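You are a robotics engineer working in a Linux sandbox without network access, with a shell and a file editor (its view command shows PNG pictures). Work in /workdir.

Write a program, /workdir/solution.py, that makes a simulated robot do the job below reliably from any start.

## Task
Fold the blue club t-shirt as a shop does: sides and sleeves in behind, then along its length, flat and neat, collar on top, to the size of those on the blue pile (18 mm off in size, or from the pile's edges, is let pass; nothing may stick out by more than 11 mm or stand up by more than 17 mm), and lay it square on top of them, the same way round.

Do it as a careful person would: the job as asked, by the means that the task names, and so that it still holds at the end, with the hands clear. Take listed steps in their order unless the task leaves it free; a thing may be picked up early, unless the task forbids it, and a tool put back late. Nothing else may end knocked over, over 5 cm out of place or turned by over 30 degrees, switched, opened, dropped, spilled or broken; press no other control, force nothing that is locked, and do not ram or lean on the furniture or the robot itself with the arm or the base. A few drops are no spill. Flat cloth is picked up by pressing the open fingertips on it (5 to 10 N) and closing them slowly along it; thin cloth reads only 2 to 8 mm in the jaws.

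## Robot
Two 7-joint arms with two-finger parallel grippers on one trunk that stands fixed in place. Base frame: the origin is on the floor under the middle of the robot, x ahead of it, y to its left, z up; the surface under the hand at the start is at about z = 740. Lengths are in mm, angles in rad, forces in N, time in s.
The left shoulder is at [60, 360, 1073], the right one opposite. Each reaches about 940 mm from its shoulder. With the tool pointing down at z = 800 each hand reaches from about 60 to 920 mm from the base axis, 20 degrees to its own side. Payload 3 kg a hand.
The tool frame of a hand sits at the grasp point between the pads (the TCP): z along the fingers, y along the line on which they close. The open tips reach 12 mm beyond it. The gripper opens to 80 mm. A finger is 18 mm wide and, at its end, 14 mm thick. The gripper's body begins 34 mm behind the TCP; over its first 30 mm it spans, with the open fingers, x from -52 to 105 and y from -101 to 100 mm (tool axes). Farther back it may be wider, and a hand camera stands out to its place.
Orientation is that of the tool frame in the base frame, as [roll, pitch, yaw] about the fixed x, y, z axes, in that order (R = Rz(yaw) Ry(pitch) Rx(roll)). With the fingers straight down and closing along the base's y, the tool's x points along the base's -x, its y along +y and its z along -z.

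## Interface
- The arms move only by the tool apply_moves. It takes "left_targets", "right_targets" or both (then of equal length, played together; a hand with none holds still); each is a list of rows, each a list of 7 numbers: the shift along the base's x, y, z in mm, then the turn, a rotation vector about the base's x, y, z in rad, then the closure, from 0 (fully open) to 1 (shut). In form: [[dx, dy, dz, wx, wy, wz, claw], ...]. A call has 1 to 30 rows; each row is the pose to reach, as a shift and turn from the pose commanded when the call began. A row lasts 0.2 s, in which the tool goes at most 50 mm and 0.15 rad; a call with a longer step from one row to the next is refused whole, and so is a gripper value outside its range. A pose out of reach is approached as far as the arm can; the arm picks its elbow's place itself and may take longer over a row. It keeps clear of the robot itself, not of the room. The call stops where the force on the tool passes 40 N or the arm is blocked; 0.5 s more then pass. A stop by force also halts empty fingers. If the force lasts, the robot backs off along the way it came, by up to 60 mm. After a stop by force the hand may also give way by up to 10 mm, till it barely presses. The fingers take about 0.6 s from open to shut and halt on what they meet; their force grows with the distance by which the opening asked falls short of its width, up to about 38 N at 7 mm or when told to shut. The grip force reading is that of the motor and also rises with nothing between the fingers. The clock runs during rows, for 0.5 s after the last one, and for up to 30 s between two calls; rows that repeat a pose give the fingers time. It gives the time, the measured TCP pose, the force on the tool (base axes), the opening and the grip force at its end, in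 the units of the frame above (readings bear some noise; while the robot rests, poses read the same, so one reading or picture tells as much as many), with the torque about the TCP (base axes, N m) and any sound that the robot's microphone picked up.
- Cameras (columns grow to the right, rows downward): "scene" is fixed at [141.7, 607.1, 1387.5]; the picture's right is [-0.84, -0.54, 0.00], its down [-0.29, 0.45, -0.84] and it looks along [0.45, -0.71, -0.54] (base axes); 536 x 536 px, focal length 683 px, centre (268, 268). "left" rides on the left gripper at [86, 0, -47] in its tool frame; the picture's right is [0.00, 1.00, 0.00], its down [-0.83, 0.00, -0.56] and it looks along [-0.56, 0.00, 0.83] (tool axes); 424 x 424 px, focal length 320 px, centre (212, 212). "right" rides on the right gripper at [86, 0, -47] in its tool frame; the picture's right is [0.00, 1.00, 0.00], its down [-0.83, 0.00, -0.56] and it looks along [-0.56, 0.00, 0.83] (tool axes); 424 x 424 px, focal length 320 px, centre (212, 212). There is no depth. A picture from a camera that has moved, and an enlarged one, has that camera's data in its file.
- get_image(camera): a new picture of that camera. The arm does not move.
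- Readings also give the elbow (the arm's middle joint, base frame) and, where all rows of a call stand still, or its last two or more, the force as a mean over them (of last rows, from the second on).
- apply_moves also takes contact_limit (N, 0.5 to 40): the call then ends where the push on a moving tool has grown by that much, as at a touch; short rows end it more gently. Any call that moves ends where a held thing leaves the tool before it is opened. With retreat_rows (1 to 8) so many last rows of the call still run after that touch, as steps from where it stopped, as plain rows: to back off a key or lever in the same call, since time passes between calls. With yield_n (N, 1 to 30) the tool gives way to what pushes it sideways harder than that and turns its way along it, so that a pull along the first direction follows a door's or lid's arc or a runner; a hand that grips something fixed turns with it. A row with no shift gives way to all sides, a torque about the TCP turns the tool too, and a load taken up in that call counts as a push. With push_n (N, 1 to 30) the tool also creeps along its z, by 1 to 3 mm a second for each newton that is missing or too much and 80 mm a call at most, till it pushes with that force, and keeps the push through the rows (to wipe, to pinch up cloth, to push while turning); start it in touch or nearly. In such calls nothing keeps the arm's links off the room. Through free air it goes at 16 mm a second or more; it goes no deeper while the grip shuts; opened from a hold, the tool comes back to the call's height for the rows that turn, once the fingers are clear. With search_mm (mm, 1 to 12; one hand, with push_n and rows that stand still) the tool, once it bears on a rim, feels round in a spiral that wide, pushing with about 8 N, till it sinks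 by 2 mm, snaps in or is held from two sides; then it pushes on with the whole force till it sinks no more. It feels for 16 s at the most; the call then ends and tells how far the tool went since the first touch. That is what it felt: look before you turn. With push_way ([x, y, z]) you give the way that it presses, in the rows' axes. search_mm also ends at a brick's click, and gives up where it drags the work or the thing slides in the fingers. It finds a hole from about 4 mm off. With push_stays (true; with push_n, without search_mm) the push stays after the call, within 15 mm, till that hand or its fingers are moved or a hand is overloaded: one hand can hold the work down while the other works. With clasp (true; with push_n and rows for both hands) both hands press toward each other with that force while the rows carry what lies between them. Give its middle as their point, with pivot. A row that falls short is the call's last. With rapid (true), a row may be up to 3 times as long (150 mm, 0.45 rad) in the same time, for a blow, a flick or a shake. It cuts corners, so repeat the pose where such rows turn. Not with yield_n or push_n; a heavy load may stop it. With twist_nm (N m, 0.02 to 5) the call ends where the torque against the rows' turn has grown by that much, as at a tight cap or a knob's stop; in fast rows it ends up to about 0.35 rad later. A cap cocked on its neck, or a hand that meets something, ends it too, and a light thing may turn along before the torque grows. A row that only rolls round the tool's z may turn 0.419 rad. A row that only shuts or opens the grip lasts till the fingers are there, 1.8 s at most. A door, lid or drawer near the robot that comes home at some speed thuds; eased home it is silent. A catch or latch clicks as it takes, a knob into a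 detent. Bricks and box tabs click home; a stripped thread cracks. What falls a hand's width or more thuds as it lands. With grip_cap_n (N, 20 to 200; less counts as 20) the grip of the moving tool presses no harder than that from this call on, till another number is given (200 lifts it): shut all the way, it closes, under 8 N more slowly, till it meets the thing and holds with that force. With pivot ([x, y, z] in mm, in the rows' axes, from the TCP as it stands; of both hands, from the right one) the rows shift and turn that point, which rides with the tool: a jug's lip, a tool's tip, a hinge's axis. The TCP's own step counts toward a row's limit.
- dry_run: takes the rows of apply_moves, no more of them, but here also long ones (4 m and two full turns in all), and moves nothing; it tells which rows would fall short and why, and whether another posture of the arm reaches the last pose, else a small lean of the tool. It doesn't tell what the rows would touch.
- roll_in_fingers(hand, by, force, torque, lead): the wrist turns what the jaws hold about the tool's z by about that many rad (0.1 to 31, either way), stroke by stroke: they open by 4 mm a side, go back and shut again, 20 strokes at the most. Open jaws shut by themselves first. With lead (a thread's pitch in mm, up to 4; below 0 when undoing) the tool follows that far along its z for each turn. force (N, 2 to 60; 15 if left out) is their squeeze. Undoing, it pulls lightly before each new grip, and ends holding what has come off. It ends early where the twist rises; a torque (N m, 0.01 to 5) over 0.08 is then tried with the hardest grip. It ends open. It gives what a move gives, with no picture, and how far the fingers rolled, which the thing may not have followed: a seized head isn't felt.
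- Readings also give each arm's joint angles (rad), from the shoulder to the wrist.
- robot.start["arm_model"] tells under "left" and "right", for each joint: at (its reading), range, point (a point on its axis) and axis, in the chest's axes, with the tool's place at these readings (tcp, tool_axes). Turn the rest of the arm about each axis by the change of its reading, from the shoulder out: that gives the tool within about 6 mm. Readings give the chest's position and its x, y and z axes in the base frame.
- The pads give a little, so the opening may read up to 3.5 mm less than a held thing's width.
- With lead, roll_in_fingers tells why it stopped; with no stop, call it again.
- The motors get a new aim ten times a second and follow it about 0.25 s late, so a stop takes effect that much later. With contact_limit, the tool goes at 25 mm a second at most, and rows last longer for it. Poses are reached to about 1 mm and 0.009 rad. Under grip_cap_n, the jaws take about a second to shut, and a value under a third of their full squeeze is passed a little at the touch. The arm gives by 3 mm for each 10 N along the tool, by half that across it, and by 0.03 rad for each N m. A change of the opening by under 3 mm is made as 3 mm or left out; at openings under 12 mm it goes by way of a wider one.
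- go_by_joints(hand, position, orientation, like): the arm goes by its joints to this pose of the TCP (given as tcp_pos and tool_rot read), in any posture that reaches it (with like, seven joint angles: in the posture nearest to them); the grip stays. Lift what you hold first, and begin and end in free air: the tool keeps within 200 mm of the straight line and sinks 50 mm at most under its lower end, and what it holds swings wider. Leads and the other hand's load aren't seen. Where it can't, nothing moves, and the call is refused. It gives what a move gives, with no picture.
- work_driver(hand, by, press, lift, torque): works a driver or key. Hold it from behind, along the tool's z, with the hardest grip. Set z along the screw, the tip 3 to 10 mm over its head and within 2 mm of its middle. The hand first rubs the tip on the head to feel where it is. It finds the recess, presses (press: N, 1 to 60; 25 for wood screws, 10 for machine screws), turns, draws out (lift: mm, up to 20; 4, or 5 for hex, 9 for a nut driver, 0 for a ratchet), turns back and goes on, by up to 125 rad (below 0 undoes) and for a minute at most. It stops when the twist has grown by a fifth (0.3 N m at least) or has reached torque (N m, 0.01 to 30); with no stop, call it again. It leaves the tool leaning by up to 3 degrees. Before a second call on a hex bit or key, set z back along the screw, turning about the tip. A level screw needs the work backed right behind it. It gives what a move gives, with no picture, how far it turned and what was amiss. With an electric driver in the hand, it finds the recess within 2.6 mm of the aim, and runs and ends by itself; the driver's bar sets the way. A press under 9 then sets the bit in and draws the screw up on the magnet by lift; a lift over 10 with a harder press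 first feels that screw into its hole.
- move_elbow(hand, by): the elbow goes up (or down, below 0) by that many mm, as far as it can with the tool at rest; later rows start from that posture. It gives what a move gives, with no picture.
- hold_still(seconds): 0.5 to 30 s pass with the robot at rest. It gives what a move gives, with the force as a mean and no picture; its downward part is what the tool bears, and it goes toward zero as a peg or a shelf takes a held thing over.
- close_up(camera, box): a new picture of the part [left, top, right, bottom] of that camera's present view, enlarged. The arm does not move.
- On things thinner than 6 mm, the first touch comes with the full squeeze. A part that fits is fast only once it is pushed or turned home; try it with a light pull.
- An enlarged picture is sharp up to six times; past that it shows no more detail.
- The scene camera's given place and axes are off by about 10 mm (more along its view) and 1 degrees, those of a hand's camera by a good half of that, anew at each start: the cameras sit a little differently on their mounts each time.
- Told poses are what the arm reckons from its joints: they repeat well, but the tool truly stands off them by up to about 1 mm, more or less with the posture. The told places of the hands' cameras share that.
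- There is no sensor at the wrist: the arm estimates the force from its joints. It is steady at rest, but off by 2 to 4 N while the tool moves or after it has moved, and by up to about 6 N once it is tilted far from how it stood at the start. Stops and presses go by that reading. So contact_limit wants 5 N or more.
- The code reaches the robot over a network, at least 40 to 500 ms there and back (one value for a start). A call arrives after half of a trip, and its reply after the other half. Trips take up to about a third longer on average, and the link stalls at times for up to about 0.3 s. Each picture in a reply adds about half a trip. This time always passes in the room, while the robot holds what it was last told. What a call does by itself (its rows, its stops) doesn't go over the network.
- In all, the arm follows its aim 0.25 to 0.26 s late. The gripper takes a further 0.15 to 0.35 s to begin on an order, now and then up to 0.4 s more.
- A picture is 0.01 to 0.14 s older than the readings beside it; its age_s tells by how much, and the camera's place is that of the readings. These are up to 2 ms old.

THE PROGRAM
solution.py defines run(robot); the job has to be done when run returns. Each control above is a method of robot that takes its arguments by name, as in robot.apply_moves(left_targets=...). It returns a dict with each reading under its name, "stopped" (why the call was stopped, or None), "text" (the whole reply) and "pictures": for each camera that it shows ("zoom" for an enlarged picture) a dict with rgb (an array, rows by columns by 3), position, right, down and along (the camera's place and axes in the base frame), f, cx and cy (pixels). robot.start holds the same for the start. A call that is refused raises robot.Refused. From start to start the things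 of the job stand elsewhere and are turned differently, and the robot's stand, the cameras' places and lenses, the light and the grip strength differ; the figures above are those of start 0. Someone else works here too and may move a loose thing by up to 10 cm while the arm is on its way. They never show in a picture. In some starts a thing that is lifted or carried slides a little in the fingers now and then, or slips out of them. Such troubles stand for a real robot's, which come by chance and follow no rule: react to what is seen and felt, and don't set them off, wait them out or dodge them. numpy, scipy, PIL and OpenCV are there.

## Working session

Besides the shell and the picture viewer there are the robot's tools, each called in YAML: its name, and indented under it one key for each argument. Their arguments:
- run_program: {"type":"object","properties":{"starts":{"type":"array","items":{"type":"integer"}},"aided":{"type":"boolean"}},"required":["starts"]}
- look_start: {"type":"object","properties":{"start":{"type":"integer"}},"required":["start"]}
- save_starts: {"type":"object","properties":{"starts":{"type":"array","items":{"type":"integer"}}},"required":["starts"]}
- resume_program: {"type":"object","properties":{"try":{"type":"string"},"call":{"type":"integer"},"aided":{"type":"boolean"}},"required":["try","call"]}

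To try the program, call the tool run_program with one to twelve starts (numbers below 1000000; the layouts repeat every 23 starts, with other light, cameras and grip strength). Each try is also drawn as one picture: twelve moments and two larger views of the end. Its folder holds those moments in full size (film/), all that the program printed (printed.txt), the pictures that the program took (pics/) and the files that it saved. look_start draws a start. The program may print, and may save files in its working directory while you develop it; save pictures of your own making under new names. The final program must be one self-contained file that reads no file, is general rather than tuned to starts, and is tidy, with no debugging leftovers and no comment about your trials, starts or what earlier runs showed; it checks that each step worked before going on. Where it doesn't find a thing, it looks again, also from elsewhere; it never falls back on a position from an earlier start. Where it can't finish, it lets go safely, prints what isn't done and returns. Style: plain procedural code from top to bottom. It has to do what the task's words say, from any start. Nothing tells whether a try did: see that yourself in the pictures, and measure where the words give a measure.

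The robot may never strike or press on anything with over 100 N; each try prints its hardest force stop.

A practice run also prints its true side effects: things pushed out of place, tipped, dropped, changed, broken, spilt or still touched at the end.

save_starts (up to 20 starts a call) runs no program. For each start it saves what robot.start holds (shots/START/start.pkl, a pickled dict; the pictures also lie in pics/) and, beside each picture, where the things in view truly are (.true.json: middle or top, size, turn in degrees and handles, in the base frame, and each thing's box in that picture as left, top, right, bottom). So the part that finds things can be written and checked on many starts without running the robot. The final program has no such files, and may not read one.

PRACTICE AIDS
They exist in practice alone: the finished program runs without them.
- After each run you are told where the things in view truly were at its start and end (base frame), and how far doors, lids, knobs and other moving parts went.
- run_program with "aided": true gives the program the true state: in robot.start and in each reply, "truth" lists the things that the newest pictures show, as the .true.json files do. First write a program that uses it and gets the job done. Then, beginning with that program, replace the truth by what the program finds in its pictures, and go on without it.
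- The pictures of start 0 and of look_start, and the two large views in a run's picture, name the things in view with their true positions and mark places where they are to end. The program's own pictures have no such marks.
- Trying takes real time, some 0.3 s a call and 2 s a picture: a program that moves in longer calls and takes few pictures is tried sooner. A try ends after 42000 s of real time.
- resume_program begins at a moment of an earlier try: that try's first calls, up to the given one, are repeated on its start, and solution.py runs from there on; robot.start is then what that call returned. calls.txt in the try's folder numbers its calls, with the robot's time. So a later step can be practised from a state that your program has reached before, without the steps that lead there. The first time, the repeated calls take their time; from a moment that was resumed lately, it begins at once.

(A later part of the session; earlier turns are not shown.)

```bash
cd /workdir/runs; for d in 018_start*; do echo == $d $(head -1 $d/log.txt | grep -o "'lopen': [0-9]*, 'lforce': [0-9]*"); grep -A1 '!!' $d/log.txt | grep -v '^--' | awk '/as much as was asked/{getline; next} {print}' | sed -e 's/ top None.*//' -e 's/real=[0-9]* //' -e 's/(the readings are.*measured one//' -e 's/out of reach, approached as far as the arm can//; s/(1 is at the shoulder)//' | cut -c1-230; done
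```

```text
== 018_start300 'lopen': 44, 'lforce': 9
   !! stopped in row 13 (right hand): the force on the tool passed its limit at 40 N  [] [[628.0, -240.0, 764.0, -69.0, 3.0, -6.0]]
[shoved] t=152.8 R[704, -368, 763, -66] w80.0/0.0 Fz0.2
   !! stopped in row 8 (right hand): the force on the tool passed its limit at 40 N  [] [[658.0, -302.0, 757.0, 120.0, 12.0, -25.0]]
[shoved] t=271.6 R[574, -77, 760, 117] w80.0/0.1 Fz-0.6
== 018_start301 'lopen': 44, 'lforce': 9
== 018_start302 'lopen': 54, 'lforce': 9
   !! stopped in row 25 (right hand): the force on the tool passed its limit at 40 N  [] [[446.0, -246.0, 764.0, -79.0, 2.0, -7.0]]
[shoved] t=129.4 R[470, -315, 766, -77] w79.9/0.1 Fz0.0
== 018_start303 'lopen': 44, 'lforce': 13
   !! stopped in row 16 (right hand): the force on the tool passed its limit at 40 N  [] [[502.0, -310.0, 757.0, 100.0, 3.0, -28.0]]
[shoved] t=247.4 R[505, -236, 760, 96] w79.8/0.0 Fz1.4
== 018_start304 'lopen': 44, 'lforce': 9
   !! stopped in row 9 (right hand): the force on the tool passed its limit at 40 N  [] [[672.0, -240.0, 764.0, -81.0, 2.0, -7.0]]
[shoved] t=137.8 R[682, -367, 766, -88] w79.6/0.2 Fz-1.5
== 018_start305 'lopen': 44, 'lforce': 9
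   !! stopped in row 6 (right hand): the force on the tool passed its limit at 40 N  [] [[561.0, -652.0, 764.0, -87.0, 1.0, -7.0]]
[down] t=127.2 R[562, -652, 765, -87] w79.6/0.1 Fz5.5
   !! stopped in row 23 (right hand): the force on the tool passed its limit at 40 N  [] [[488.0, -246.0, 764.0, -87.0, 1.0, -7.0]]
[shoved] t=132.4 R[499, -298, 765, -85] w79.6/0.1 Fz3.2
   !! stopped in row 10 (right hand): the force on the tool passed its limit at 40 N  [] [[511.0, -419.0, 757.0, 102.0, 4.0, -28.0]]
[shoved] t=227.1 R[498, -111, 761, 98] w80.0/0.1 Fz2.0
== 018_start306 'lopen': 54, 'lforce': 9
   !! stopped in row 7 (right hand): the force on the tool passed its limit at 40 N  [] [[621.0, -244.0, 764.0, -89.0, 1.0, -7.0]]
[shoved] t=122.0 R[608, -503, 765, -99] w79.8/0.0 Fz-0.9
   !! stopped in row 9 (right hand): the force on the tool passed its limit at 40 N  [] [[622.0, -244.0, 764.0, -89.0, 1.0, -7.0]]
[shoved] t=136.9 R[625, -434, 765, -95] w79.8/0.0 Fz0.1
== 018_start307 'lopen': 44, 'lforce': 13
== 018_start308 'lopen': 54, 'lforce': 9
   !! stopped in row 26 (right hand): the force on the tool passed its limit at 40 N  [] [[564.0, -246.0, 764.0, -78.0, 2.0, -7.0]]
[shoved] t=146.3 R[578, -287, 764, -76] w79.9/0.1 Fz-1.1
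== 018_start309 'lopen': 44, 'lforce': 9
   !! stopped in row 8 (right hand): the force on the tool passed its limit at 40 N  [] [[570.0, -244.0, 764.0, -98.0, -0.0, -7.0]]
[shoved] t=135.3 R[551, -480, 767, -101] w80.0/0.1 Fz-0.3
   !! stopped in row 10 (right hand): the force on the tool passed its limit at 40 N  [] [[572.0, -244.0, 764.0, -98.0, -0.0, -7.0]]
[shoved] t=150.3 R[569, -396, 765, -97] w80.0/0.1 Fz1.7
   !! stopped in row 7 (right hand): the force on the tool passed its limit at 40 N  [] [[571.0, -244.0, 764.0, -98.0, -0.0, -7.0]]
[shoved] t=164.4 R[576, -366, 766, -96] w80.0/0.0 Fz-0.5
   !! None ['left hand : row 28 (row 28: the arm is stretched; short by 17.0 mm and 0.0 rad)'] [[737.0, -219.0, 1060.0, -93.0, 19.0, -18.0], [733.0, -305.0, 1060.0, 87.0, 21.0, 16.0]]
!! no way to the pile
[hang] t=209.4 
   !! None ['left hand : row 1 (row 1: the arm is stretched; short by 21.0 mm and 0.017 rad)'] [[479.0, -205.0, 812.0, -93.0, -1.0, -17.0], [474.0, -291.0, 812.0, 87.0, 1.0, 17.0]]
[laid] t=210.8 
   !! None ['left hand : row 1 (row 1: the arm is stretched; short by 11.0 mm and 0.0 rad)'] [[728.0, -206.0, 1167.0, -93.0, 18.0, -18.0], [732.0, -308.0, 1153.0, 86.0, 21.0, 16.0]]
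[released] t=214.5 
== 018_start310 'lopen': 54, 'lforce': 9
   !! stopped in row 20 (right hand): the force on the tool passed its limit at 40 N  [] [[550.0, -245.0, 764.0, -95.0, -0.0, -7.0]]
[shoved] t=128.8 R[558, -328, 767, -93] w80.0/0.2 Fz-1.6
== 018_start311 'lopen': 44, 'lforce': 13
```

```bash
cd /workdir/runs; for d in 018_start*; do echo == $d; sed -n '/^\[down\]/,$p' $d/log.txt | grep '^\[pinched\|^\[laid\|^   placed\|^pile \[' | sed -e 's/ top None.*//' -e 's/real=[0-9]* //' -e 's/ \[\]$//' -e 's/\. */ /g' | cut -c1-150; done
```

```text
== 018_start300
pile [ 658 5 -262 7] 27 4 205 8 234 4
pile [ 592 8 -130 3] 26 5 205 8 234 4
[pinched] t=203 9 L[522, 216, 758, -83] w5 9/31 7 Fz6 7 R[531, 133, 758, 97] w5 8/31 7 Fz9 2
[laid] t=216 9 L[483, -138, 812, -63] w5 4/30 9 Fz-1 7 R[521, -214, 813, 116] w5 3/30 1 Fz-0 1
   placed [ 593 4 -136 3] 24 2 209 7 256 6 L [ 97 100 100 103 104 107 108 108 103 ] R [ 78 98 100 103 105 106 108 107 104 ]
pile [ 619 9 -184 7] 20 6 220 7 268 8
pile [ 723 9 -397 6] 23 9 220 8 269 1
== 018_start301
pile [ 659 1 -128 6] 20 4 204 7 232 0
[pinched] t=164 3 L[525, 214, 759, -84] w6 2/34 5 Fz9 4 R[534, 132, 758, 97] w5 7/36 4 Fz9 0
[laid] t=177 4 L[548, -124, 813, -70] w5 7/33 4 Fz2 1 R[578, -204, 812, 110] w5 5/35 4 Fz-1 1
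   placed [ 657 -131 1] 18 5 203 2 250 1 L [ 92 95 95 98 101 104 106 105 102 ] R [ 94 95 95 97 101 104 105 106 105 ]
pile [ 711 -430 7] -1 8 212 9 262 6
== 018_start302
pile [ 459 9 -202 1] 16 6 203 9 231 3
pile [ 439 7 -131 3] 15 5 203 6 232 0
[pinched] t=170 2 L[518, 222, 758, -83] w5 0/27 3 Fz7 2 R[528, 140, 758, 97] w6 9/31 8 Fz9 2
[laid] t=181 1 L[331, -117, 813, -75] w4 6/27 3 Fz0 8 R[354, -200, 813, 106] w6 9/31 1 Fz1 9
   placed [ 426 8 -139 4] 14 8 212 5 246 8 L [ 88 93 100 103 106 109 110 111 107 ] R [ 98 98 100 103 105 108 110 111 110 ]
pile [ 556 5 -570 ] 14 4 223 5 259 9
== 018_start303
pile [ 502 3 -131 8] 4 9 201 6 230 7
[pinched] t=158 5 L[546, 211, 758, -84] w4 2/36 9 Fz9 0 R[557, 130, 758, 96] w6 9/23 0 Fz13 0
[pinched] t=188 9 L[550, 213, 758, -84] w5 1/25 8 Fz13 5 R[559, 130, 758, 96] w6 7/23 3 Fz12 1
[laid] t=200 9 L[397, -97, 812, -85] w4 8/25 2 Fz-0 3 R[404, -184, 812, 95] w6 2/21 7 Fz-0 1
   placed [ 500 7 -136 9] 3 0 200 2 251 0 L [ 90 93 96 98 100 103 103 102 101 ] R [ 87 96 96 97 99 100 102 104 103 ]
pile [ 515 8 -353 3] 0 0 210 7 264 0
pile [ 519 2 -425 2] -0 7 210 8 264 9
== 018_start304
pile [ 654 4 -253 4] 5 1 207 2 234 7
pile [ 646 5 -130 4] 4 1 205 2 234 1
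[pinched] t=184 4 L[559, 258, 761, -84] w3 1/25 5 Fz8 1 R[569, 176, 758, 96] w6 6/3 8 Fz9 0
[pinched] t=220 0 L[561, 257, 760, -84] w6 6/9 7 Fz8 7 R[570, 174, 758, 96] w3 9/9 3 Fz8 1
[pinched] t=257 4 L[559, 257, 760, -85] w8 6/20 0 Fz9 3 R[567, 173, 758, 95] w5 1/5 6 Fz8 5
[laid] t=272 7 L[542, -95, 814, -86] w7 8/17 8 Fz3 0 R[548, -182, 812, 94] w4 7/3 9 Fz-0 8
   placed [ 633 6 -125 9] 4 9 207 6 254 1 L [ 88 98 101 101 103 105 108 106 106 ] R [ 93 96 99 102 104 106 107 107 105 ]
pile [ 636 -326 8] -2 3 218 5 266 6
== 018_start305
pile [ 503 8 -182 9] 8 2 202 1 232 3
pile [ 498 4 -131 3] 6 5 203 6 232 9
[pinched] t=174 3 L[522, 215, 758, -85] w8 2/12 3 Fz9 3 R[530, 132, 759, 96] w7 8/7 7 Fz9 0
[laid] t=187 8 L[392, -100, 813, -83] w7 4/10 3 Fz1 1 R[401, -186, 813, 97] w7 4/5 2 Fz1 0
   placed [ 496 5 -131 2] 6 0 209 9 252 9 L [ 95 99 101 103 105 106 108 107 104 ] R [101 102 101 101 103 106 107 109 108 ]
pile [ 508 5 -223 4] 2 4 219 6 264 3
pile [ 553 7 -523 3] 7 1 220 7 264 7
== 018_start306
pile [ 610 5 -388 3] -6 9 202 9 231 3
pile [ 618 1 -319 9] -2 5 203 2 231 8
pile [ 612 5 -131 1] 3 4 203 2 231 6
[pinched] t=182 9 L[535, 213, 758, -84] w6 4/19 9 Fz8 7 R[544, 131, 758, 96] w8 6/4 6 Fz9 8
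[laid] t=196 6 L[508, -94, 813, -87] w6 2/19 9 Fz0 9 R[513, -180, 813, 93] w7 8/3 3 Fz-0 8
   placed [ 603 7 -131 1] 3 7 202 3 248 3 L [ 92 98 99 101 100 102 103 103 104 ] R [ 94 97 99 100 100 102 103 103 103 ]
pile [ 588 -424 8] -8 3 213 3 261 4
== 018_start307
pile [ 556 6 -131 6] 6 9 204 4 232 3
[pinched] t=171 2 L[521, 212, 758, -83] w6 6/32 5 Fz12 1 R[531, 130, 758, 97] w7 7/4 5 Fz12 9
[pinched] t=205 4 L[523, 214, 758, -83] w6 1/34 0 Fz14 2 R[533, 131, 758, 97] w5 7/37 2 Fz11 4
[laid] t=217 8 L[450, -101, 813, -83] w5 8/32 9 Fz-0 3 R[460, -187, 813, 97] w5 6/36 0 Fz2 3
   placed [ 550 6 -132 5] 7 2 208 3 247 9 L [ 93 95 98 101 105 105 108 107 103 ] R [ 96 97 99 101 104 105 108 109 110 ]
pile [ 599 4 -447 2] 7 8 218 8 260 3
== 018_start308
pile [ 569 8 -171 7] 17 8 204 5 234 3
pile [ 557 8 -129 6] 16 5 205 1 234 8
[pinched] t=189 8 L[525, 217, 759, -83] w6 6/19 0 Fz11 2 R[536, 135, 758, 97] w6 6/22 6 Fz7 7
[laid] t=202 9 L[447, -117, 813, -73] w6 4/18 8 Fz2 3 R[472, -200, 814, 107] w6 2/21 0 Fz1 4
   placed [ 556 5 -133 1] 16 8 204 9 255 2 L [ 94 94 96 100 103 103 106 107 104 ] R [ 92 96 96 100 101 104 105 107 107 ]
pile [ 694 7 -552 6] 16 8 215 3 267 8
== 018_start309
pile [ 563 3 -367 4] -7 9 204 0 231 1
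pile [ 575 2 -283 3] -4 0 202 7 230 5
pile [ 578 3 -253 2] -3 2 202 9 230 9
[pinched] t=198 7 L[540, 210, 758, -83] w8 2/14 2 Fz9 6 R[550, 128, 758, 97] w7 8/16 0 Fz9 9
[laid] t=210 8 
   placed [ 647 -244 8] 8 0 192 3 367 1 L [  5 105 101 96 88 82 95 100 99 ] R [ 66 79 92 101 109 72 97 92 92 ]
pile [ 546 2 -429 4] -9 8 203 3 230 8
== 018_start310
pile [ 569 2 -213 7] 0 1 205 1 233 0
pile [ 571 3 -131 1] -1 4 204 2 233 6
[pinched] t=168 4 L[546, 214, 759, -83] w6 0/27 4 Fz9 9 R[555, 131, 758, 97] w6 2/27 0 Fz9 7
[laid] t=180 1 L[470, -86, 813, -92] w5 6/26 6 Fz2 3 R[468, -172, 812, 89] w6 0/25 3 Fz-0 4
   placed [ 569 9 -132 4] -1 3 210 2 253 3 L [100 101 99 99 103 107 108 112 106 ] R [ 93 95 98 103 105 107 109 109 109 ]
pile [ 576 6 -495 7] -0 8 220 9 266 0
== 018_start311
pile [ 557 7 -130 5] 23 6 203 1 231 7
[pinched] t=159 2 L[524, 204, 758, -84] w7 6/16 3 Fz12 4 R[533, 122, 758, 97] w7 1/18 3 Fz13 8
[laid] t=171 6 L[447, -131, 812, -67] w6 9/14 3 Fz-1 0 R[483, -210, 812, 114] w6 4/16 0 Fz2 1
   placed [ 556 1 -127 ] 22 8 205 4 251 8 L [ 94 95 99 101 102 104 105 105 103 ] R [ 81 98 99 101 102 103 105 106 104 ]
pile [ 706 2 -443 4] 23 6 216 6 265 3
```

```bash
cd /workdir/dev; python hmap.py 18 splaced placed 781
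```

```text
start300 [16. 20. 23. 26. 29. 30.]
start301 [12. 18. 20. 23. 24. 26.]
start302 [10. 19. 21. 24. 26. 28.]
start303 [ 5. 14. 17. 19. 22. 27.]
start304 [ 9. 25. 32. 36. 38. 40.]
start305 [13. 18. 20. 22. 23. 24.]
start306 [11. 16. 18. 23. 25. 26.]
start307 [10. 16. 18. 20. 22. 25.]
start308 [15. 21. 24. 27. 28. 29.]
start309 [-2. -2. 21. 43. 61. 61.]
start310 [14. 18. 21. 24. 27. 28.]
start311 [10. 16. 19. 21. 22. 24.]
```

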